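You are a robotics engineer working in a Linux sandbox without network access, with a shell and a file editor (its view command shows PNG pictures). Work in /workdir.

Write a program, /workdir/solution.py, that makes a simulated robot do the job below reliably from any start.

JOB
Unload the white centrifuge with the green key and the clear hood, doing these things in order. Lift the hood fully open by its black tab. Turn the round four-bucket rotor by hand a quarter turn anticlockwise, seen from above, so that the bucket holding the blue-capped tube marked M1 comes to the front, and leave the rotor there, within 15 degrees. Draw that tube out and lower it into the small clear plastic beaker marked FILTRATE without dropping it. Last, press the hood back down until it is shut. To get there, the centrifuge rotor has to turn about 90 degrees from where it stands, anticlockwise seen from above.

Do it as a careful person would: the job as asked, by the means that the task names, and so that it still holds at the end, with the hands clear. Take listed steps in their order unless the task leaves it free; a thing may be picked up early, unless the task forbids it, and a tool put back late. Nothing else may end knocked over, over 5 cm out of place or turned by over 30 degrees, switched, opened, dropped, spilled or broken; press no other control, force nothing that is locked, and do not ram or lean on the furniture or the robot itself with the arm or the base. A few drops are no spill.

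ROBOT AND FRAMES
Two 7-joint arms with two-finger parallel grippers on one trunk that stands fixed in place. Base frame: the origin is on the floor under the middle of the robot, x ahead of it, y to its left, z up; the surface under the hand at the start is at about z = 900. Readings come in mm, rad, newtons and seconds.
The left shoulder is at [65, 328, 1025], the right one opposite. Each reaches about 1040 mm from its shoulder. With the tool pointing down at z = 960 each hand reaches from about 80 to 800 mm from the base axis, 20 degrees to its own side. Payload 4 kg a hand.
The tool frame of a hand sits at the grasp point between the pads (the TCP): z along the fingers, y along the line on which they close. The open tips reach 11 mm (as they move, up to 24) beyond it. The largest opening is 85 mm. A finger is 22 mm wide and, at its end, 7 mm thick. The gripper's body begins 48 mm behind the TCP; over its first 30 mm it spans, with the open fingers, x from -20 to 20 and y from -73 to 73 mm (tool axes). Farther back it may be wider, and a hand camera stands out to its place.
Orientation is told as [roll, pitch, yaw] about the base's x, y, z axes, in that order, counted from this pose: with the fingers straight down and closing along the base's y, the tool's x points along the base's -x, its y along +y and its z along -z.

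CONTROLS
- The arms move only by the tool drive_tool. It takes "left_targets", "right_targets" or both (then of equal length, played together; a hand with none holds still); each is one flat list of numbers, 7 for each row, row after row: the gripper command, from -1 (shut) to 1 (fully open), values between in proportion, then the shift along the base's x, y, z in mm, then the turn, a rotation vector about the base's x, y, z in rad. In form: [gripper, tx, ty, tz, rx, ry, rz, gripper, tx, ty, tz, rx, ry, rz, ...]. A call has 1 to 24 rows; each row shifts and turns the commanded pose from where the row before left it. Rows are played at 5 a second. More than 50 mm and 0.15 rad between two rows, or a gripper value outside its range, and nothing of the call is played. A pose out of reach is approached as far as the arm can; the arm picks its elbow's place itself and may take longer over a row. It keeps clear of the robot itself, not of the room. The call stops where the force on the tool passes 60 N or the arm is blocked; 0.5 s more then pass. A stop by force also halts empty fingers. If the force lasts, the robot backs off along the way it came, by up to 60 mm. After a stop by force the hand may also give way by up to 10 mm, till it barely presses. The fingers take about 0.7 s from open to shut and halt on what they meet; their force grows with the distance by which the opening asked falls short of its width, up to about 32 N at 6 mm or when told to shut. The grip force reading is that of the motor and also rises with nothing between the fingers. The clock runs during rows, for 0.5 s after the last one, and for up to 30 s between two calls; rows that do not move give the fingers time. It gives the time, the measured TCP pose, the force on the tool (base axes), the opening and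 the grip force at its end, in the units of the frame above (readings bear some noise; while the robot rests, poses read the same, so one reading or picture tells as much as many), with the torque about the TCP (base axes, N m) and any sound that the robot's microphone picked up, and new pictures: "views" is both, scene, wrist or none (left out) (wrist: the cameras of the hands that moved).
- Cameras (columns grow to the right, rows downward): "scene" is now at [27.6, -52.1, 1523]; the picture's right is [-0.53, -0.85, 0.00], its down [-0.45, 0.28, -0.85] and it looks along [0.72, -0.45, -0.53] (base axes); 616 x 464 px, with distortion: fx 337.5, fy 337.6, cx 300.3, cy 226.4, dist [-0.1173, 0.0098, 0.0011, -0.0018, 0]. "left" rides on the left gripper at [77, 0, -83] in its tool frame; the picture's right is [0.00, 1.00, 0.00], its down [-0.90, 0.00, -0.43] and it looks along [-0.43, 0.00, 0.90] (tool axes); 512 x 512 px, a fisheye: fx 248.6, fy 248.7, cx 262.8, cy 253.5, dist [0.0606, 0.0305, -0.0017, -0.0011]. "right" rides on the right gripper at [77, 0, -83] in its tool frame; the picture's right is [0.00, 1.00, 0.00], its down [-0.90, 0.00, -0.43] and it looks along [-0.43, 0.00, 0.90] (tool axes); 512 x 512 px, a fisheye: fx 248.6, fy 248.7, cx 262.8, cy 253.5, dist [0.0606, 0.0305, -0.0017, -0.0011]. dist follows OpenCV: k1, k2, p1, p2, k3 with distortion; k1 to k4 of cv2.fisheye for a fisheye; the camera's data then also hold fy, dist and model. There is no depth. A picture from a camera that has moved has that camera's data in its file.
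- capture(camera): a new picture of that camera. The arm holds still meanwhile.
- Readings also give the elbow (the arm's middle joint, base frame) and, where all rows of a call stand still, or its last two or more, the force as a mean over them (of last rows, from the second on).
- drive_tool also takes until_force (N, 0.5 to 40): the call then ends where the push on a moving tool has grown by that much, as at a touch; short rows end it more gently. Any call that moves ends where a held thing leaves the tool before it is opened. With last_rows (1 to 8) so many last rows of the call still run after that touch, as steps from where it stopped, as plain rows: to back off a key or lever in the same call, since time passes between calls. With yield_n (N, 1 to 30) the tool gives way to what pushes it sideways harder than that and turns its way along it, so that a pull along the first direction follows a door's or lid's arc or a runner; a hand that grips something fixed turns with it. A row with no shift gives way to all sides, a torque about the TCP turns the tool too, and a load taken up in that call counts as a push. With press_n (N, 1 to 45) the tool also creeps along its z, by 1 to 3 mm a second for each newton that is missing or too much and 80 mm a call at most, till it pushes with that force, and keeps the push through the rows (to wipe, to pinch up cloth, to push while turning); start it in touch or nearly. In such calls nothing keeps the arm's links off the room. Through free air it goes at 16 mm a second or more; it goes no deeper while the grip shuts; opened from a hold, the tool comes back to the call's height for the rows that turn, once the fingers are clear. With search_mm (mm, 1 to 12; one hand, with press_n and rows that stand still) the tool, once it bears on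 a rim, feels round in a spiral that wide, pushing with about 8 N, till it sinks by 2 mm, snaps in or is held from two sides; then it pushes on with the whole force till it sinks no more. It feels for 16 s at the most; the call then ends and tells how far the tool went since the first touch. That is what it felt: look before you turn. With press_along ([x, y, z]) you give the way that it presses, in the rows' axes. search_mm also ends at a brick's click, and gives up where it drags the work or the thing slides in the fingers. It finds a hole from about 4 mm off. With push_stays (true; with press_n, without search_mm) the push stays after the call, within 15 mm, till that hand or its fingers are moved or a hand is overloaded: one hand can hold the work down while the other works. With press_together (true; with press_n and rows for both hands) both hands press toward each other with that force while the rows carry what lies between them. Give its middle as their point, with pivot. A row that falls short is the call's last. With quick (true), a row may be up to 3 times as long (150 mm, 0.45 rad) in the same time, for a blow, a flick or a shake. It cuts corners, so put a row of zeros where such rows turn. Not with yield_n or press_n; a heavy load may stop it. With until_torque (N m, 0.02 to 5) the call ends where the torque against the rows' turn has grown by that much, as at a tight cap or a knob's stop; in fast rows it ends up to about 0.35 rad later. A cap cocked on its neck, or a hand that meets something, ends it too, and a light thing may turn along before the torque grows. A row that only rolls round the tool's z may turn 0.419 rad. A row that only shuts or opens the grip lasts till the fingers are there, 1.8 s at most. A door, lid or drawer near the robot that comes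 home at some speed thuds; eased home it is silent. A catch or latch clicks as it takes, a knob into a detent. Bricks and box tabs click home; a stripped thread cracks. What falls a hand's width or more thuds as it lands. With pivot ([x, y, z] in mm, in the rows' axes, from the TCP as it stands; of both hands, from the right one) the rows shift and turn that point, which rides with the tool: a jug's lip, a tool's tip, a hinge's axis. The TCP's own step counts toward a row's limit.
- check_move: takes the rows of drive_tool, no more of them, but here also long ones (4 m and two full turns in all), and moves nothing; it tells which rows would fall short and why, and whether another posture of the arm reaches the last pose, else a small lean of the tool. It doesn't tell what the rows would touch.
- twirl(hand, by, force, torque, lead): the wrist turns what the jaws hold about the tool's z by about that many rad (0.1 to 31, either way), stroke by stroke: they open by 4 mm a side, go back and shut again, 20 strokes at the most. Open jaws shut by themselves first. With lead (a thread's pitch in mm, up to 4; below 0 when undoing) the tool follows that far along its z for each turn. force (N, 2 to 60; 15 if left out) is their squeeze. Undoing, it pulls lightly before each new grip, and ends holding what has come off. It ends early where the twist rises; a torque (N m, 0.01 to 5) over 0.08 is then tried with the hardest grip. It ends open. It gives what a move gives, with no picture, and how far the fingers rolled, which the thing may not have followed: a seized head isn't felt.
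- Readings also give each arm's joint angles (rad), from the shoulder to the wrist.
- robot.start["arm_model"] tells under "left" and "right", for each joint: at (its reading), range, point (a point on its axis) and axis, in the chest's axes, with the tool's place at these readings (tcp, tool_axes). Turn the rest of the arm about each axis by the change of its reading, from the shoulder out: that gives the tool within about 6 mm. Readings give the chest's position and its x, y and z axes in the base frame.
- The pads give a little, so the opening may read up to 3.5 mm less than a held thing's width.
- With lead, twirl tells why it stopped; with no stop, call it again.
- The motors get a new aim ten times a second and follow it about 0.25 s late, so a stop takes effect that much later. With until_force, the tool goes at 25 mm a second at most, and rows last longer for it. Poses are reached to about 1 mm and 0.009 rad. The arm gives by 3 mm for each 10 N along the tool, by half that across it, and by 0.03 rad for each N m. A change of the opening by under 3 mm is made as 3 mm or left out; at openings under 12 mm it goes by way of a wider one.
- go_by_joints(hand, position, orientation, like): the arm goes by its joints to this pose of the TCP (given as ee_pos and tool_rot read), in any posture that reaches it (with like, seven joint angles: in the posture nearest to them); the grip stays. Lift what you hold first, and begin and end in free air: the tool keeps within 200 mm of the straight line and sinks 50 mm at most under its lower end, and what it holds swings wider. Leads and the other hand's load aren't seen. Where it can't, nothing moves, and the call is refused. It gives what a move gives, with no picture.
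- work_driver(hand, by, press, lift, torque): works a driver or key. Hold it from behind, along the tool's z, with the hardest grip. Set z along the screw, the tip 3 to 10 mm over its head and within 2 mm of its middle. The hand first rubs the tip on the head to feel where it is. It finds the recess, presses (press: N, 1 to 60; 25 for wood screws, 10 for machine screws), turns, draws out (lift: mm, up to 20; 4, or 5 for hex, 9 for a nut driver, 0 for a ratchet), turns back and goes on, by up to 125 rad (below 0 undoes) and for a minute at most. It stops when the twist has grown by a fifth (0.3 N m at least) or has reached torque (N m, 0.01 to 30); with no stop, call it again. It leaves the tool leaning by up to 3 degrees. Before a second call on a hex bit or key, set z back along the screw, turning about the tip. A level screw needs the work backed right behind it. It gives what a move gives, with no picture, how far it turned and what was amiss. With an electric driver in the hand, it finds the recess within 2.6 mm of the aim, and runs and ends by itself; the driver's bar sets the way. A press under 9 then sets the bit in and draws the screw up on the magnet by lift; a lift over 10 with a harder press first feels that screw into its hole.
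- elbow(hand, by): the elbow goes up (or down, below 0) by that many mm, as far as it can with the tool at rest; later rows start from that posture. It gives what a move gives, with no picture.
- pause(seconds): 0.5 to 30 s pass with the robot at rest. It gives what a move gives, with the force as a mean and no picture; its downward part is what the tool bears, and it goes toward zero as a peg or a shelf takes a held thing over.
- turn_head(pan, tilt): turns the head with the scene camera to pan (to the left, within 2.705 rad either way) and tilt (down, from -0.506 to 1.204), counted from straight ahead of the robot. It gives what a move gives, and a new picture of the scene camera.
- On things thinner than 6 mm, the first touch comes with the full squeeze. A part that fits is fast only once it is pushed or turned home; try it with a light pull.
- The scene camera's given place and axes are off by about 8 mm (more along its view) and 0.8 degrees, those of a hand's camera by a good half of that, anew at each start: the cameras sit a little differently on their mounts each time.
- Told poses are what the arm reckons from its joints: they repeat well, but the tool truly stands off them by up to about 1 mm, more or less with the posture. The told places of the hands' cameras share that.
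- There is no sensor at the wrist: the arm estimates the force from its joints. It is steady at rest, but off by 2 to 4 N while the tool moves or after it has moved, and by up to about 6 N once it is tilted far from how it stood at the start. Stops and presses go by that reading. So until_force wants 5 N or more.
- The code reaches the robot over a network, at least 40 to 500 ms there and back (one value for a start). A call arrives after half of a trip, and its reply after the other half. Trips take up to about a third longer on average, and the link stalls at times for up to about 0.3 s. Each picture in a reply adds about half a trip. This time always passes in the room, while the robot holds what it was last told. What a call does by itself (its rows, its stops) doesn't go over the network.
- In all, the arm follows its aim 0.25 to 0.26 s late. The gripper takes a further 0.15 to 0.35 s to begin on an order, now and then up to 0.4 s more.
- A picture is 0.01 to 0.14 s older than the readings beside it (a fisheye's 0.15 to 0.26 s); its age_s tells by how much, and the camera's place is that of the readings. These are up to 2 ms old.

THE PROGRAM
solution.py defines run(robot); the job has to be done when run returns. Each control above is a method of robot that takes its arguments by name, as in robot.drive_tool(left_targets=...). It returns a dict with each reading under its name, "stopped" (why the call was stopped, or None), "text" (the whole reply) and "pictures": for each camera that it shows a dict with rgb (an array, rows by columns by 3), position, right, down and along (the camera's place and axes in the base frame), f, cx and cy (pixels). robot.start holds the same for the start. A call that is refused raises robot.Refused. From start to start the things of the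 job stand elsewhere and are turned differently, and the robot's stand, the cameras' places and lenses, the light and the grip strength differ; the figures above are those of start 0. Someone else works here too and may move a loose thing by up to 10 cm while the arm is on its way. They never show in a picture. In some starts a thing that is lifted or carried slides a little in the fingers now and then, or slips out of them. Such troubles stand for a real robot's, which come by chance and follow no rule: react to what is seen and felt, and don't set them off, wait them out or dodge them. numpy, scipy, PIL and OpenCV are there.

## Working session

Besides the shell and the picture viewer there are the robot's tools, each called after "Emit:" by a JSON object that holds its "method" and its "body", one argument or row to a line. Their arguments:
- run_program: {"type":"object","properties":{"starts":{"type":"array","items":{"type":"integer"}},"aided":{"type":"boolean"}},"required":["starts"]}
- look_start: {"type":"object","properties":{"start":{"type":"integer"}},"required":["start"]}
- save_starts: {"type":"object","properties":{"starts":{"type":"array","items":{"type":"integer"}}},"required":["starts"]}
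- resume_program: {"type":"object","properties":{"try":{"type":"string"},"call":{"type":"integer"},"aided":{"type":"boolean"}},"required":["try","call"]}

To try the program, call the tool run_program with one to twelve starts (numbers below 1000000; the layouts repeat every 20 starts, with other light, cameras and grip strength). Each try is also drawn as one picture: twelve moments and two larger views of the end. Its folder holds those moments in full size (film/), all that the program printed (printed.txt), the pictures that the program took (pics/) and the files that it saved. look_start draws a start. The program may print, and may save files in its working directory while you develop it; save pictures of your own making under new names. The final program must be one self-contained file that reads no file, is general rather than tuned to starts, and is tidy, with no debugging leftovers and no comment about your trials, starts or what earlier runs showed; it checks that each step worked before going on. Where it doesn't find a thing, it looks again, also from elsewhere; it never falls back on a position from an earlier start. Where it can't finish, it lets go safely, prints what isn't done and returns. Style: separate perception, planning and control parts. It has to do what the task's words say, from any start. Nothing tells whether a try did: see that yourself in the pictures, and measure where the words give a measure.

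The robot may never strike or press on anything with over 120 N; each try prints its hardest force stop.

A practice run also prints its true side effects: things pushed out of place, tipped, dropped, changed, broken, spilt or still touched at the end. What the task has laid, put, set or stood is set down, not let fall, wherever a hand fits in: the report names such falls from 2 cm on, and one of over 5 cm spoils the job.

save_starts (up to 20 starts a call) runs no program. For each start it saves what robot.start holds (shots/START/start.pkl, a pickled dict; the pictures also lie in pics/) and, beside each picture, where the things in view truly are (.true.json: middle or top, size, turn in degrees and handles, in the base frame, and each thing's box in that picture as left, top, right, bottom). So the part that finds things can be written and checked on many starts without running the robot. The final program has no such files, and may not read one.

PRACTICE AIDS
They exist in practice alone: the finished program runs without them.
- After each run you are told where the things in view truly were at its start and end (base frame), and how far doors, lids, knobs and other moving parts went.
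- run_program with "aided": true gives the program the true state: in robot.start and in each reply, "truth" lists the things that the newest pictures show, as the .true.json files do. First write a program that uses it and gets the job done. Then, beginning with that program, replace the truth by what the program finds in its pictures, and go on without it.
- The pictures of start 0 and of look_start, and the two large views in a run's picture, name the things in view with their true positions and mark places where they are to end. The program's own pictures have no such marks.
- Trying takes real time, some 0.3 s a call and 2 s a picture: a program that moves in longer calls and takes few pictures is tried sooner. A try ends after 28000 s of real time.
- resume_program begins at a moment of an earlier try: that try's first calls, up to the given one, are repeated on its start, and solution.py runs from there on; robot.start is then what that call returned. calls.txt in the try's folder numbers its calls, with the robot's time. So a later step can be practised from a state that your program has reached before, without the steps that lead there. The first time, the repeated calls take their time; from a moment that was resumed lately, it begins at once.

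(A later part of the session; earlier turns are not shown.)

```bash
        self.arm.opening = TAB_WIDTH + 18.0
        self.arm.travel(pose.backed(70.0, 25.0), pose.backed(28.0, 4.0))
        self.arm.follow([pose.backed(12.0), pose], GENTLE, guard=10.0)
        return self.arm.grasp(TAB_WIDTH)

    def repinch_tab(self, pinch, next_pinch):
        angle = self.plan.tab_angle(self.arm.pose, pinch)
        self.arm.set_opening(TAB_WIDTH + 10.0)
        self.arm.follow([self.plan.tab_pose(angle, next_pinch)], GENTLE, guard=10.0)
        return self.arm.grasp(TAB_WIDTH)

    def swing_tab(self, end, pinch):
        start = self.plan.tab_angle(self.arm.aim, pinch)
        path = arc(lambda angle: self.plan.tab_pose(angle, pinch), min(start, self.plan.tab_reach()), end)
        return self.arm.follow(path, STEADY) and self.arm.holds(TAB_WIDTH)

    def release_tab(self):
        self.arm.set_opening(TAB_WIDTH + 18.0)
        self.arm.travel(self.arm.aim.backed(20.0, 15.0), self.arm.aim.backed(90.0, 35.0), pace=STEADY)

    def push_to_stop(self, pose_at, angle, last, unloaded, force):
        """Opens the hood in small steps. Gives the angle told, and whether the stop was felt."""
        while angle < last:
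            angle = min(angle + 1.5, last)
            arrived = self.arm.follow([pose_at(angle)], GENTLE, guard=20.0)
            if not arrived or (unloaded - self.arm.force) @ self.centrifuge.axes[:, 0] > force:
                return angle, True
        return angle, False

    def lift_by_tab(self):
        """Lifts the hood as far as the hand can follow the tab. True if it got to its stop."""
        last = self.plan.tab_reach()
        if self.hood_angle < REGRIP_ANGLE:
            held = (self.pinch_tab(self.hood_angle, LOW_PINCH)
                    and self.swing_tab(REGRIP_ANGLE, LOW_PINCH)
                    and self.repinch_tab(LOW_PINCH, HIGH_PINCH))
        else:
            held = self.pinch_tab(min(self.hood_angle, last), HIGH_PINCH)
        unloaded, easy, stopped = self.arm.force, min(78.0, last - 3.0), False
        if held and self.swing_tab(easy, HIGH_PINCH):
            angle, stopped = self.push_to_stop(lambda each: self.plan.tab_pose(each, HIGH_PINCH),
                                               easy, last, unloaded, STOP_FORCE)
            reached = self.plan.tab_angle(self.arm.pose, HIGH_PINCH)
            stopped = self.arm.holds(TAB_WIDTH) and reached > (80.0 if stopped else 86.0)
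            if stopped:
                self.swing_tab(reached - 3.0, HIGH_PINCH)
        self.release_tab()
        return stopped

    def push_by_rim(self):
        """Pushes the hood the last degrees, where the tab has passed out of reach."""
        pose_at = self.plan.rim_push(self.hood_angle)
        start = pose_at(self.hood_angle)
        self.arm.opening = 0.0
        self.arm.travel(start.backed(90.0), start.backed(20.0))
        unloaded = self.arm.force
        self.arm.follow([start, *arc(pose_at, self.hood_angle, 78.0)], GENTLE)
        angle, stopped = self.push_to_stop(pose_at, 78.0, HOOD_TRAVEL + 2.0, unloaded, 1.15 * STOP_FORCE)
        self.arm.follow(arc(pose_at, angle, 70.0), GENTLE)
        self.arm.travel(self.arm.aim.backed(80.0))
        return stopped and angle > 82.0

    def open_hood(self):
        for _ in range(ATTEMPTS):
            at_stop = self.lift_by_tab()
            if not at_stop and self.measure_hood() > self.plan.tab_reach() - 12.0:
                at_stop = self.push_by_rim()
            if self.measure_hood() > STAYS_OPEN and at_stop:
                return
            self.return_to_front()
        raise Unfinished("the hood does not open fully")

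    def pull_into_reach(self):
        """Draws the open hood forward by its side wall until the tab can be reached."""
        pose_at = self.plan.wall_pinch(self.hood_angle)
        start = pose_at(self.hood_angle)
        self.arm.opening = 30.0
        self.arm.travel(start.backed(130.0), start.backed(35.0))
        self.arm.follow([start], GENTLE, guard=10.0)
        self.arm.set_opening(0.0)
        self.arm.follow(arc(pose_at, self.hood_angle, REGRIP_ANGLE + 5.0), STEADY)
        self.arm.set_opening(30.0)
        self.arm.travel(self.arm.aim.backed(110.0))

    def lower_by_tab(self):
        if self.hood_angle > REGRIP_ANGLE:
            held = (self.pinch_tab(self.hood_angle, HIGH_PINCH)
                    and self.swing_tab(REGRIP_ANGLE, HIGH_PINCH)
                    and self.repinch_tab(HIGH_PINCH, LOW_PINCH))
        else:
            held = self.pinch_tab(self.hood_angle, LOW_PINCH)
        held = held and self.swing_tab(PRESS_FROM, LOW_PINCH)
        self.release_tab()
        return held

    def press_shut(self):
        """Presses on the hood's top; True if it comes to rest at the height of the shut hood."""
        pose_at = self.plan.top_press()
        above = pose_at(PRESS_FROM + 8.0)
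        self.arm.opening = 0.0
        self.arm.travel(above.backed(50.0), above)
        touched = not self.arm.follow(arc(pose_at, PRESS_FROM + 8.0, -3.0), GENTLE, guard=18.0)
        height = (self.arm.pose.place - pose_at(0.0).place) @ UP
        self.arm.travel(self.arm.aim.backed(40.0))
        return touched and abs(height) < 4.0

    def shut_hood(self):
        for _ in range(ATTEMPTS):
            if self.measure_hood() > self.plan.tab_reach() - 2.0:
                self.pull_into_reach()
                self.measure_hood()
            lowered = self.hood_angle < PRESS_FROM + 4.0 or self.lower_by_tab()
            if lowered and self.press_shut():
                self.arm.opening = FULL_OPENING
                view = self.look_from(self.plan.front_view())
                if self.eyes.hood(view, self.centrifuge) < 1.5:
                    return
            self.return_to_front()
        raise Unfinished("the hood does not shut")

    # ---- the rotor ----

    def measure_rotor(self):
        self.arm.opening = FULL_OPENING
        self.return_to_front()
        view = self.eyes.look(self.arm.side)
        self.plan.centrifuge, angle = self.eyes.rotor(view, self.centrifuge)
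        return angle

    def turn_bucket(self, start, end):
        path = self.plan.rotor_stroke(start, end, self.hood_angle)
        self.arm.opening = BUCKET_WIDTH + 12.0
        self.arm.travel(path[0].backed(90.0), path[0].backed(25.0))
        held = self.arm.follow(path[:1], GENTLE, guard=10.0) and self.arm.grasp(BUCKET_WIDTH, 3.5)
        if held:
            self.arm.follow(path[1:], Pace(4.0, 0.06), guard=25.0)
        self.arm.set_opening(BUCKET_WIDTH + 12.0)
        self.arm.travel(self.arm.aim.backed(90.0), pace=STEADY)

    def turn_rotor(self):
        for _ in range(ATTEMPTS + 3):
            angle = self.measure_rotor()
            left = wrap(FRONT - angle)
            if abs(left) < ROTOR_TOLERANCE:
                self.bucket_angle = angle
                return
            self.turn_bucket(angle, angle + left / math.ceil(abs(left) / 52.0))
        raise Unfinished("the rotor does not come to the front")

    # ---- the tube ----

    def draw_tube(self):
        grasp, self.tilt = self.plan.cap_grasp(self.bucket_angle, self.hood_angle, self.beaker)
        self.arm.opening = CAP_WIDTH + 18.0
        self.arm.travel(grasp.backed(80.0), grasp.backed(28.0))
        if not (self.arm.follow([grasp], GENTLE, guard=10.0) and self.arm.grasp(CAP_WIDTH)):
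            raise Unfinished("no tube")
        self.arm.follow([grasp.shifted(UP * (CARRY_HEIGHT - TUBE_SEAT))], Pace(7.0, 0.04))
        if not self.arm.holds(CAP_WIDTH):
            raise Unfinished("tube lost")
        self.eyes.look(self.arm.side)

    def place_tube(self):
        azimuth = self.plan.beaker_azimuth(self.beaker, self.tilt)
        ahead = turn("z", azimuth)[:, 0]
        pose_at = lambda foot, back=0.0: corner_pose(
            self.beaker - back * ahead + UP * (foot + TUBE_LENGTH - CAP_DEPTH), azimuth, self.tilt)
        clear = self.arm.aim.shifted(-100.0 * self.centrifuge.axes[:, 0])
        self.look_from(clear, pose_at(CARRY_HEIGHT, 50.0))
        self.beaker = self.eyes.rough_beaker()
        self.look_from(pose_at(CARRY_HEIGHT - 30.0), pose_at(BEAKER_HEIGHT + 25.0))
        self.beaker = self.eyes.rough_beaker()
        if not self.arm.holds(CAP_WIDTH):
            raise Unfinished("tube lost")
        self.arm.follow([pose_at(BEAKER_HEIGHT + 10.0), pose_at(BEAKER_FLOOR - 6.0)], GENTLE, guard=7.0)
        self.arm.set_opening(CAP_WIDTH + 6.0)
        self.arm.travel(self.arm.aim.shifted(UP * 30.0), pace=GENTLE)
        self.look_from(pose_at(CARRY_HEIGHT, 50.0))
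        self.measure_rotor()


def run(robot):
    job = Job(robot)
    steps = [("find the centrifuge", job.find_centrifuge), ("find the beaker", job.find_beaker),
             ("open the hood", job.open_hood), ("turn the rotor", job.turn_rotor),
             ("draw the tube", job.draw_tube), ("lower the tube into the beaker", job.place_tube),
             ("shut the hood", job.shut_hood)]
    for index, (name, step) in enumerate(steps):
        try:
            step()
        except (Unfinished, robot.Refused) as trouble:
            print(f"Stopped: {trouble}. Not done: {', '.join(left for left, _ in steps[index:])}.")
            return
    print("Done.")
EOF
cd ..; cat > stub_eyes.py <<'EOF'
TRUTH = {}
class Eyes:
    def __init__(self, robot, arms): self.robot = robot
    def look(self, side): return self.robot.capture(camera=side)
    def rough_centrifuge(self):
        a = TRUTH['centrifuge lid']['axis']; c = TRUTH['centrifuge rotor']['centre']
        return upright_frame([c[0], c[1], 900.0], math.degrees(math.atan2(a[1], a[0])) - 90)
    def calibrate(self, views, rough): return rough
    def rough_beaker(self): return np.array([*TRUTH['plastic beaker']['centre'][:2], 900.0])
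    def hood(self, view, c): return TRUTH['centrifuge lid']['now']
    def rotor(self, view, c): return c, 90 + TRUTH['centrifuge rotor']['now']


EOF
cat > hook.py <<'EOF'


# ---- development hook ----
import json as _json, sys as _sys
try: TRUTH
except NameError: TRUTH = {}
class _Spy:
    def __init__(s, robot):
        s._r = robot; s.start = robot.start; s.Refused = robot.Refused; s.n = 0; s.log = open('log.jsonl', 'w'); s._t(robot.start); s.side = None
    def _t(s, r):
        for t in r.get('truth') or []:
            if t['name'] == 'centrifuge tube': continue
            TRUTH[t['name']] = t
        return [t for t in r.get('truth') or [] if t['name'] == 'centrifuge tube' and not (t['centre'][2] == 941 and 'tube rack' in TRUTH and math.dist(t['centre'][:2], TRUTH['tube rack']['centre'][:2]) < 80)]
    def __getattr__(s, name):
        def call(**kw):
            f = _sys._getframe(1); who = []
            while f:
                if type(f.f_locals.get('self')).__name__ == 'Job': who.append(f.f_code.co_name)
                f = f.f_back
            try: r = getattr(s._r, name)(**kw)
            except s.Refused as e:
                s.log.write(_json.dumps({'n': s.n, 'call': name, 'who': who, 'refused': str(e)}) + '\n'); s.log.flush(); raise
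            s.n += 1; tubes = s._t(r)
            side = kw.get('hand') or ('left' if 'left_targets' in kw else 'right' if 'right_targets' in kw else s.side); s.side = side
            e = {'n': s.n, 'call': name, 'who': who, 't': r.get('time_s'), 'stop': r.get('stopped'), 'cam': kw.get('camera'), 'side': side}
            for k in ('ee_pos', 'tool_rot', 'wrist_force', 'finger_gap', 'grasp_force', 'joint angles', 'elbow'): e[k] = r.get(f'{side}_{k}')
            e['extra'] = [l for l in r.get('text', '').split('\n') if not l.startswith(('left_', 'right_', 'chest', 'time_s', 'head pan', 'stopped'))]
            if TRUTH:
                e['lid'] = TRUTH.get('centrifuge lid', {}).get('now'); e['rotor'] = TRUTH.get('centrifuge rotor', {}).get('now'); e['axis'] = TRUTH.get('centrifuge rotor', {}).get('centre')
                e['beaker'] = TRUTH.get('plastic beaker', {}).get('centre'); e['tube'] = [(t['centre'], t.get('tilt')) for t in tubes]
            if name == 'capture': e['campos'] = r['pictures'][kw['camera']]['position'].tolist()
            s.log.write(_json.dumps(e) + '\n'); s.log.flush()
            return r
        return call
_run = run
def run(robot):
    _run(_Spy(robot))
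EOF
cat > build.sh <<'EOF'
#!/bin/bash
# build.sh stub|dev|final [extra files]
cd /workdir/dev; m=$1; shift
case $m in
 stub) cat parts/1_base.py stub_eyes.py parts/3_plan.py parts/4_control.py parts/5_job.py "$@" hook.py > ../solution.py;;
 dev) cat parts/[1-5]*.py "$@" hook.py > ../solution.py;;
 final) cat parts/[1-5]*.py > ../solution.py;;
esac
python3 -m py_compile ../solution.py && wc -l ../solution.py; rm -rf ../__pycache__
EOF
chmod +x build.sh; ./build.sh stub; cat > showlog.py <<'EOF'
import sys,json,glob,numpy as np
np.set_printoptions(precision=2,suppress=True,linewidth=200)
d=sorted(glob.glob(f'/workdir/runs/{sys.argv[1]}*'))[-1]; pat=sys.argv[2] if len(sys.argv)>2 else ''
import re
for l in open(d+'/log.jsonl'):
    e=json.loads(l); who='<'.join(e['who'][:2])
    if not re.search(pat,'<'.join(e['who'])): continue
    if 'refused' in e: print(e); continue
    if e['call']=='capture': print(e['n'],'cap',e['cam'],e.get('lid'),e.get('tube')); continue
    print(e['n'],e['t'],e['call'][:5],who[:26],'F',np.round(e['wrist_force']).astype(int),'g',e['finger_gap'],'q',np.round(e['joint angles'],1),'lid',e.get('lid'),'rot',e.get('rotor'),(e['stop'] or '')[:50],e['extra'] or '')
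EOF
cat > tplan.py <<'EOF'
import sys,pickle; sys.path.insert(0,'/workdir'); sys.dont_write_bytecode=True
from solution import *
from lib import truth,Kin
np.set_printoptions(precision=2,suppress=True,linewidth=200)
for n in (0,11,1,2,3,7,12,14,19,10):
    s=pickle.load(open(f'/workdir/shots/{n}/start.pkl','rb')); C,T=truth(n)
    c=upright_frame([*C.o[:2],900],np.degrees(C.yaw)); side='left' if C.o[1]>0 else 'right'
    P=Planner(ArmModel(s,side),c); b=np.array([*T['plastic beaker']['centre'][:2],900.])
    def d(p):
        z=c.axes.T@p.axes[:,2]; return f'az{bearing(z):.0f} t{np.degrees(np.arccos(-z[2])):.0f} s{float(P.arm.strain(p)):.1f}'
    r=P.tab_reach(); g,t=P.cap_grasp(180,73,b)
    print(n,'reach',r,'views',[d(p) for p in (P.survey_pose(0,450),P.survey_pose(35,360),P.survey_pose(-35,360),P.hood_view(),P.bench_view(b))])
    print('   tab',[d(P.tab_pose(a,HIGH_PINCH)) for a in (0,55,70,r)],'rotor',[d(P.rotor_stroke(a,a+45,73)[0]) for a in (90,135)],'cap',d(g),'beak',P.beaker_azimuth(b,t)-c.heading)
    p=P.front_view(); print('   fk err',np.linalg.norm(Kin(s,side).fk(P.arm.joints(p))[0]-p.place).round(1))
EOF
python3 tplan.py
```

```text
778 ../solution.py
0 reach 90.0 views ['az0 t38 s0.0', 'az35 t38 s0.0', 'az-30 t42 s0.2', 'az-0 t60 s0.0', 'az-0 t35 s0.2']
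   tab ['az0 t42 s0.0', 'az0 t57 s0.0', 'az-0 t61 s0.0', 'az-0 t66 s0.1'] rotor ['az-22 t42 s0.0', 'az-28 t38 s0.0'] cap az-0 t26 s0.0 beak -15.0
   fk err 1.3
11 reach 90.0 views ['az0 t38 s0.0', 'az35 t38 s0.0', 'az-25 t46 s0.3', 'az-0 t60 s0.0', 'az-0 t30 s0.0']
   tab ['az0 t42 s0.0', 'az0 t57 s0.0', 'az-0 t61 s0.1', 'az-0 t72 s0.1'] rotor ['az-12 t42 s0.0', 'az-18 t38 s0.0'] cap az5 t30 s0.0 beak 0.0
   fk err 1.2
1 reach 90.0 views ['az-0 t38 s0.0', 'az30 t42 s0.1', 'az-35 t38 s0.0', 'az0 t60 s0.0', 'az-15 t45 s0.2']
   tab ['az-0 t42 s0.0', 'az-0 t57 s0.0', 'az0 t62 s0.1', 'az-1 t74 s0.2'] rotor ['az-2 t46 s0.1', 'az-18 t38 s0.0'] cap az-0 t34 s0.0 beak -35.0
   fk err 1.3
2 reach 90.0 views ['az-0 t38 s0.0', 'az35 t38 s0.0', 'az-35 t38 s0.0', 'az0 t55 s0.1', 'az0 t30 s0.0']
   tab ['az-0 t42 s0.6', 'az-0 t57 s0.3', 'az0 t61 s0.6', 'az0 t66 s1.4'] rotor ['az-18 t42 s0.0', 'az-22 t34 s0.0'] cap az0 t26 s0.0 beak 0.0
   fk err 1.5
3 reach 90.0 views ['az-0 t34 s0.1', 'az35 t38 s0.0', 'az-35 t38 s0.0', 'az0 t55 s0.0', 'az0 t30 s0.0']
   tab ['az-0 t42 s0.4', 'az-0 t57 s0.3', 'az0 t61 s0.8', 'az0 t66 s1.9'] rotor ['az-18 t42 s0.2', 'az-22 t34 s0.0'] cap az0 t26 s0.0 beak 0.0
   fk err 1.4
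7 reach 90.0 views ['az0 t38 s0.0', 'az35 t38 s0.0', 'az-35 t38 s0.0', 'az0 t55 s0.0', 'az0 t40 s0.0']
   tab ['az0 t42 s0.0', 'az0 t64 s0.2', 'az0 t78 s2.5', 'az-2 t85 s5.8'] rotor ['az-18 t46 s0.0', 'az-22 t42 s0.0'] cap az0 t42 s0.0 beak -5.0
   fk err 1.4
12 reach 88.5 views ['az0 t38 s0.0', 'az30 t46 s0.0', 'az-35 t38 s0.0', 'az0 t60 s0.0', 'az0 t35 s0.0']
   tab ['az0 t42 s0.0', 'az0 t69 s0.3', 'az-1 t84 s2.2', 'az-9 t86 s6.2'] rotor ['az-22 t46 s0.0', 'az-32 t42 s0.0'] cap az-10 t42 s0.0 beak 0.0
   fk err 1.3
14 reach 78.5 views ['az0 t38 s0.0', 'az25 t50 s0.1', 'az-35 t38 s0.0', 'az0 t60 s0.1', 'az0 t30 s0.0']
   tab ['az0 t42 s0.0', 'az0 t80 s1.4', 'az-3 t95 s8.5', 'az-7 t96 s9.2'] rotor ['az-28 t50 s0.4', 'az-32 t46 s0.3'] cap az-10 t50 s0.1 beak 5.0
   fk err 1.4
19 reach 76.0 views ['az0 t42 s0.0', 'az25 t50 s1.5', 'az-35 t38 s0.0', 'az0 t65 s0.1', 'az0 t30 s0.0']
   tab ['az0 t42 s0.0', 'az0 t84 s1.6', 'az-5 t96 s8.0', 'az-10 t98 s10.8'] rotor ['az-28 t54 s0.1', 'az-38 t50 s0.2'] cap az-15 t50 s0.1 beak 15.0
   fk err 1.4
10 reach 90.0 views ['az0 t38 s0.0', 'az35 t38 s0.0', 'az-30 t42 s0.2', 'az-0 t60 s0.0', 'az-15 t15 s7.1']
   tab ['az0 t42 s0.0', 'az0 t57 s0.0', 'az-0 t61 s0.0', 'az-0 t66 s0.1'] rotor ['az-22 t42 s0.0', 'az-28 t38 s0.0'] cap az5 t22 s0.0 beak -59.99999999999999
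   fk err 1.4
```

```bash
cd /workdir; ls; ls dev dev/parts; cat dev/build.sh; cat dev/parts/1_base.py
```

```text
dev
pics
runs
shots
solution.py
start0
tmp
dev:
__pycache__
build.sh
crop.py
e1.py
e2.py
e3.py
e4.py
hook.py
lib.py
mont.py
parts
roll.py
showlog.py
stub_eyes.py
tplan.py

dev/parts:
1_base.py
3_plan.py
4_control.py
5_job.py
#!/bin/bash
# build.sh stub|dev|final [extra files]
cd /workdir/dev; m=$1; shift
case $m in
 stub) cat parts/1_base.py stub_eyes.py parts/3_plan.py parts/4_control.py parts/5_job.py "$@" hook.py > ../solution.py;;
 dev) cat parts/[1-5]*.py "$@" hook.py > ../solution.py;;
 final) cat parts/[1-5]*.py > ../solution.py;;
esac
python3 -m py_compile ../solution.py && wc -l ../solution.py; rm -rf ../__pycache__
"""Unload the centrifuge: lift the hood, turn the rotor, move the tube to the beaker, shut the hood.

The parts are: sizes and geometry, perception, planning, control, and the job's steps.
Lengths are in mm and angles in degrees, except for joint angles and what is sent to the robot.
"""
import math
from collections import namedtuple

import cv2
import numpy as np
from scipy import ndimage, optimize
from scipy.spatial.transform import Rotation

# =====================================================================================
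# Sizes and geometry
# =====================================================================================
# Sizes of the centrifuge are in its own frame: the origin is on the bench under the
# rotor's axis, x points to the back, y to the left (seen from the front) and z up.

BENCH_HEIGHT = 900.0
HINGE = np.array([103.0, 0.0, 81.0])
HOOD_BOX = np.array([[-100.0, -100.0, 81.0], [100.0, 100.0, 180.0]])
TAB_BOX = np.array([[-122.0, -20.0, 169.0], [-100.0, 20.0, 175.0]])
HOOD_TRAVEL = 88.0
BUCKET_ORBIT, BUCKET_WIDTH, BUCKET_TOP = 48.0, 40.0, 140.0
FRONT = 180.0  # bearing of the front bucket, anticlockwise from the x axis
TUBE_LENGTH, TUBE_SEAT, CAP_WIDTH = 75.0, 94.0, 27.0
BEAKER_HEIGHT, BEAKER_FLOOR = 70.0, 4.0

FULL_OPENING = 85.0
FINGER_HALF_WIDTH = 11.0
FINGERTIP = 23.5  # how far the half shut fingers reach beyond the TCP
CAMERA_ON_HAND = np.array([77.0, 0.0, -83.0])
FINGERS_DOWN = np.diag([-1.0, 1.0, -1.0])
UP = np.array([0.0, 0.0, 1.0])


class Unfinished(Exception):
    """A step of the job could not be done."""


def turn(axis, degrees):
    """Rotation matrix about the x, y or z axis; a stack of them for an array of angles."""
    vectors = np.radians(degrees)[..., None] * np.eye(3)["xyz".index(axis)]
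    return Rotation.from_rotvec(vectors.reshape(-1, 3)).as_matrix().reshape(vectors.shape + (3,))


def rotate(axes, vector):
    return (axes @ np.asarray(vector, float)[..., None])[..., 0]


def wrap(degrees):
    return (degrees + 180.0) % 360.0 - 180.0


def bearing(vector):
    return np.degrees(np.arctan2(vector[..., 1], vector[..., 0]))


def grid(*values):
    """All combinations of the values, as one flat array for each of them."""
    return [axis.ravel() for axis in np.meshgrid(*map(np.atleast_1d, values), indexing="ij")]


class Pose(namedtuple("Pose", "place axes")):
    """A frame, or a stack of frames: its origin, and its axes as the columns of a matrix."""

    def point(self, local):
        return self.place + rotate(self.axes, local)

    def local(self, point):
        return rotate(np.swapaxes(self.axes, -1, -2), np.asarray(point, float) - self.place)

    def carry(self, pose):
        """A pose that is given in this frame, in the outer frame."""
        return Pose(self.point(pose.place), self.axes @ pose.axes)

    def shifted(self, step):
        return Pose(self.place + step, self.axes)

    def backed(self, distance, rise=0.0):
        """A hand's pose drawn back along the fingers and raised toward its camera."""
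        return Pose(self.point([rise, 0.0, -distance]), self.axes)

    def pick(self, index):
        return Pose(self.place[index], self.axes[index])

    @property
    def heading(self):
        return float(bearing(self.axes[:, 0]))


def upright_frame(place, heading):
    return Pose(np.asarray(place, float), turn("z", heading))


def hood_frame(centrifuge, angle):
    """The centrifuge's frame, swung along with the hood."""
    swing = turn("y", angle)
    return centrifuge.carry(Pose(HINGE - rotate(swing, HINGE), swing))


def bucket_point(angle, height):
    """A point on the axis of the bucket at that bearing, in the centrifuge's frame."""
    return rotate(turn("z", angle), [BUCKET_ORBIT, 0.0, height])
```

```bash
cd /workdir/dev; cat parts/3_plan.py
```

```text
# =====================================================================================
# Planning
# =====================================================================================

Pinch = namedtuple("Pinch", "from_wall depth offset")
LOW_PINCH = Pinch(15.5, 7.5, 0.0)  # lets the fingers swivel past the hood's front wall
HIGH_PINCH = Pinch(18.5, 11.0, 3.0)  # lets the hand lie flat over the raised front wall
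REGRIP_ANGLE = 55.0
HAND_BULGES = (([77.0, 0.0, -88.0], 28.0), ([60.0, 0.0, -165.0], 50.0),
               ([0.0, 50.0, -50.0], 18.0), ([0.0, -50.0, -50.0], 18.0))
CAP_DEPTH = 17.0  # how far the pads reach down over the tube's cap


def excess(value, limit, scale):
    return (np.maximum(value - limit, 0.0) / scale) ** 2


def hand_axes(azimuth, tilt):
    """Fingers leaning from straight down toward the azimuth, closing level, camera on top."""
    return turn("z", azimuth) @ turn("y", -np.asarray(tilt)) @ FINGERS_DOWN @ turn("z", 180.0)


def pose_with(hand_point, place, axes):
    """The hand's pose that brings one of its points to the place."""
    return Pose(np.asarray(place, float) - rotate(axes, hand_point), axes)


def corner_pose(place, azimuth, tilt):
    """The hand's pose that brings the lowest corners of the pads to either side of the place."""
    return pose_with([-FINGER_HALF_WIDTH, 0.0, FINGERTIP], place, hand_axes(azimuth, tilt))


def easiest(cost, what):
    if not np.isfinite(cost).any():
        raise Unfinished(f"{what} is out of reach")
    return int(np.argmin(cost))


class ArmModel:
    """The arm with its elbow straight up, solved in closed form."""

    def __init__(self, start, side):
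        model = start["arm_model"][side]
        points, axes = np.array(model["point"]), np.array(model["axis"])
        self.shoulder = np.array(start["chest position"]) + [*points[0, :2], points[1, 2]]
        self.upper = np.linalg.norm(points[3] - points[1])
        self.lower = np.linalg.norm(points[5] - points[3])
        self.hand = np.linalg.norm(model["tcp"] - points[5])
        self.full_reach = self.upper + self.lower - 4.0
        self.pan_sense = np.sign(axes[0, 2])
        self.roll_sense = np.sign(axes[6] @ model["tool_axes"][2])

    def wrist(self, pose):
        return pose.point([0.0, 0.0, -self.hand]) - self.shoulder

    def stretch(self, pose):
        return np.linalg.norm(self.wrist(pose), axis=-1)

    def joints(self, pose):
        wrist, span = self.wrist(pose), self.stretch(pose)
        pan = bearing(wrist)
        bend = np.arccos(np.clip((span ** 2 - self.upper ** 2 - self.lower ** 2)
                                 / (2 * self.upper * self.lower), -1.0, 1.0))
        lean = np.arccos(wrist[..., 2] / span) - np.arctan2(
            self.lower * np.sin(bend), self.upper + self.lower * np.cos(bend))
        rest = turn("y", -np.degrees(lean + bend)) @ turn("z", -pan) @ pose.axes * [-1, -1, 1]
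        return np.stack([self.pan_sense * np.radians(pan), lean, 0.0 * lean, bend,
                         self.roll_sense * np.arctan2(rest[..., 1, 2], rest[..., 0, 2]),
                         np.arccos(np.clip(rest[..., 2, 2], -1.0, 1.0)),
                         self.roll_sense * np.arctan2(rest[..., 2, 1], -rest[..., 2, 0])], -1)

    def strain(self, pose):
        """Grows as the arm nears a joint's end or a singular posture; infinite out of reach."""
        span, joints = self.stretch(pose), np.abs(self.joints(pose))
        aside = np.linalg.norm(self.wrist(pose)[..., :2], axis=-1)
        cost = (excess(span, self.full_reach - 70.0, 35.0) + excess(-span, -330.0, 25.0)
                + excess(-aside, -200.0, 50.0) + excess(joints[..., 4], 1.2, 0.5)
                + excess(-joints[..., 5], -0.6, 0.25) + excess(joints[..., 5], 1.6, 0.15)
                + excess(joints[..., 6], 1.9, 0.3))
        return np.where(span < self.full_reach, cost, np.inf)


class Planner:
    """Chooses the hand's poses at the centrifuge and at the beaker for one arm."""

    def __init__(self, arm_model, centrifuge):
        self.arm = arm_model
        self.centrifuge = centrifuge

    def crowding(self, pose, hood_angle):
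        """Grows as the hand's camera or knuckles come near the hood."""
        hood, cost = hood_frame(self.centrifuge, hood_angle), 0.0
        for middle, radius in HAND_BULGES:
            inside = hood.local(pose.point(middle))
            gap = np.linalg.norm(inside - np.clip(inside, *HOOD_BOX), axis=-1) - radius
            cost = cost + np.where(gap > 3.0, excess(-gap, -30.0, 10.0), np.inf)
        return cost

    def camera_pose(self, eye, azimuths, tilts, what):
        """The easiest of these ways to hold the camera at a place in the centrifuge's frame."""
        azimuth, tilt = grid(azimuths, tilts)
        poses = self.centrifuge.carry(pose_with(CAMERA_ON_HAND, eye, hand_axes(azimuth, tilt)))
        cost = (self.arm.strain(poses) + ((tilt - np.mean(tilts)) / 20.0) ** 2
                + ((azimuth - np.mean(azimuths)) / 15.0) ** 2)
        return poses.pick(easiest(cost, what))

    def survey_pose(self, azimuth, height):
        """A view of the panel and the rotor from one side of the front."""
        eye = rotate(turn("z", azimuth), [-150.0, 0.0, height]) + [-85.0, 0.0, 0.0]
        return self.camera_pose(eye, azimuth + np.arange(-10, 11, 5), np.arange(26, 51, 4),
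                                "the view of the centrifuge")

    def front_view(self):
        return self.survey_pose(0.0, 380.0)

    def hood_view(self):
        return self.camera_pose([-110.0, 0.0, 450.0], np.arange(-10, 11, 5), np.arange(45, 76, 5),
                                "the view of the hood")

    def bench_view(self, place):
        """A view down on a place on the bench."""
        eye = self.centrifuge.local(place) * [1.0, 1.0, 0.0] + [-40.0, 0.0, 370.0]
        return self.camera_pose(eye, np.arange(-90, 91, 15), np.arange(15, 51, 5),
                                "the view of the bench")

    def tab_pose(self, angle, pinch):
        """The hand pinching the tab by its edges, or None where that is out of reach.

        The tab swivels between the pads, so the hand need not turn along with the hood.
        With the arm stretched, the hand flattens and swings round toward the shoulder.
        """
        usual = np.interp(angle, [0.0, HOOD_TRAVEL], [48.0, 24.0])
        most_swing = np.interp(angle, [REGRIP_ANGLE, 75.0], [0.0, 12.0])
        pitch, swing = grid(np.linspace(max(angle - 85.0, -15.0), usual, 120),
                            np.linspace(-most_swing, most_swing, 25))
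        axes = turn("x", swing) @ hand_axes(0.0, 90.0 - pitch + angle)
        place = [TAB_BOX[1, 0] - pinch.from_wall, 0.0, TAB_BOX[:, 2].mean()]
        poses = hood_frame(self.centrifuge, angle).carry(
            pose_with([-pinch.offset, 0.0, FINGERTIP - pinch.depth], place, axes))
        span = self.arm.stretch(poses)
        cost = (((pitch - usual) / 20.0) ** 2 + (swing / 6.0) ** 2
                + excess(span, self.arm.full_reach - 60.0, 20.0))
        cost[span > self.arm.full_reach] = np.inf
        return poses.pick(np.argmin(cost)) if np.isfinite(cost).any() else None

    def tab_reach(self):
        """The widest angle of the hood at which the hand can hold the tab."""
        for angle in np.arange(HOOD_TRAVEL + 2.0, REGRIP_ANGLE, -0.5):
            if self.tab_pose(angle, HIGH_PINCH) is not None:
                return angle
        raise Unfinished("the raised tab is out of reach")

    def tab_angle(self, pose, pinch):
        """The hood's angle while the hand pinches the tab in that pose."""
        held = self.centrifuge.local(pose.point([-pinch.offset, 0.0, FINGERTIP - pinch.depth]))
        shut = np.array([TAB_BOX[1, 0] - pinch.from_wall, 0.0, TAB_BOX[:, 2].mean()])
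        return float(bearing((shut - HINGE)[[0, 2]]) - bearing((held - HINGE)[[0, 2]]))

    def hood_stroke(self, hood_point, hand_point, tilts, angles):
        """Gives, for any angle of the hood, the pose with the hand's point on the hood's point."""
        def pose(angle, tilt):
            place = hood_frame(self.centrifuge, angle).point(hood_point)
            return pose_with(hand_point, place, hand_axes(self.centrifuge.heading, tilt))

        cost = sum(self.arm.strain(pose(angle, tilts)) for angle in angles)
        best = tilts[easiest(cost + ((tilts - tilts.mean()) / 20.0) ** 2, "the hood")]
        return lambda angle: pose(angle, best)

    def rim_push(self, angle):
        """Shut fingertips against the lower edge of the raised front wall."""
        edge = [HOOD_BOX[0, 0] + 1.5, 0.0, HOOD_BOX[0, 2]]
        return self.hood_stroke(edge, [0.0, 0.0, FINGERTIP], np.arange(80.0, 101.0, 5.0),
                                (angle, HOOD_TRAVEL))

    def wall_pinch(self, angle):
        """Fingertips on both faces of the raised side wall that is nearer to the shoulder."""
        side = np.sign(self.centrifuge.local(self.arm.shoulder)[1]) or 1.0
        wall = [HOOD_BOX[0, 0] + 40.0, side * (HOOD_BOX[1, 1] - 1.5), HOOD_BOX[0, 2] + 10.0]
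        return self.hood_stroke(wall, [0.0, 0.0, FINGERTIP - 10.0], np.arange(80.0, 101.0, 5.0),
                                (angle, REGRIP_ANGLE))

    def top_press(self):
        """Shut fingertips on the hood's top, just behind the tab."""
        top = [HOOD_BOX[0, 0] + 15.0, 0.0, HOOD_BOX[1, 2]]
        return self.hood_stroke(top, [-FINGER_HALF_WIDTH, 0.0, FINGERTIP],
                                np.arange(25.0, 51.0, 5.0), (0.0, 20.0))

    def rotor_stroke(self, start, end, hood_angle):
        """Poses that hold the bucket by its rim and turn with it from one bearing to the other."""
        middle, tilt = grid(np.arange(-40.0, 41.0, 5.0), np.arange(30.0, 59.0, 4.0))
        angles = np.linspace(start, end, 16)
        poses = [self.centrifuge.carry(corner_pose(bucket_point(angle, BUCKET_TOP - 13.0),
                                                   middle + angle - (start + end) / 2, tilt))
                 for angle in angles]
        cost = np.max([self.arm.strain(pose) + self.crowding(pose, hood_angle) for pose in poses], 0)
        best = easiest(cost + (middle / 40.0) ** 2 + ((tilt - 42.0) / 20.0) ** 2, "the rotor")
        return [pose.pick(best) for pose in poses]

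    def beaker_cost(self, beaker, azimuth, tilt):
        poses = [corner_pose(beaker + UP * height, self.centrifuge.heading + azimuth, tilt)
                 for height in (60.0, 220.0)]
        return np.max([self.arm.strain(pose) for pose in poses], 0) + (azimuth / 70.0) ** 2

    def beaker_azimuth(self, beaker, tilt):
        """The way that the fingers lean when they bring the tube to the beaker."""
        azimuths = np.arange(-100.0, 101.0, 5.0)
        best = easiest(self.beaker_cost(beaker, azimuths, tilt), "the beaker")
        return self.centrifuge.heading + azimuths[best]

    def cap_grasp(self, angle, hood_angle, beaker):
        """The grasp on the tube in its bucket, with a tilt that also suits the beaker."""
        azimuth, tilt = grid(np.arange(-50.0, 51.0, 5.0), np.arange(22.0, 55.0, 4.0))
        place = bucket_point(angle, TUBE_SEAT + TUBE_LENGTH - CAP_DEPTH)
        poses = self.centrifuge.carry(corner_pose(place, azimuth, tilt))
        cost = np.max([self.arm.strain(pose) + self.crowding(pose, hood_angle)
                       for pose in (poses, poses.shifted(UP * 35.0), poses.shifted(UP * 70.0))], 0)
        cost += [self.beaker_cost(beaker, np.arange(-100.0, 101.0, 10.0), each).min() for each in tilt]
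        best = easiest(cost + (azimuth / 40.0) ** 2 + ((tilt - 26.0) / 20.0) ** 2, "the tube")
        return poses.pick(best), tilt[best]
```

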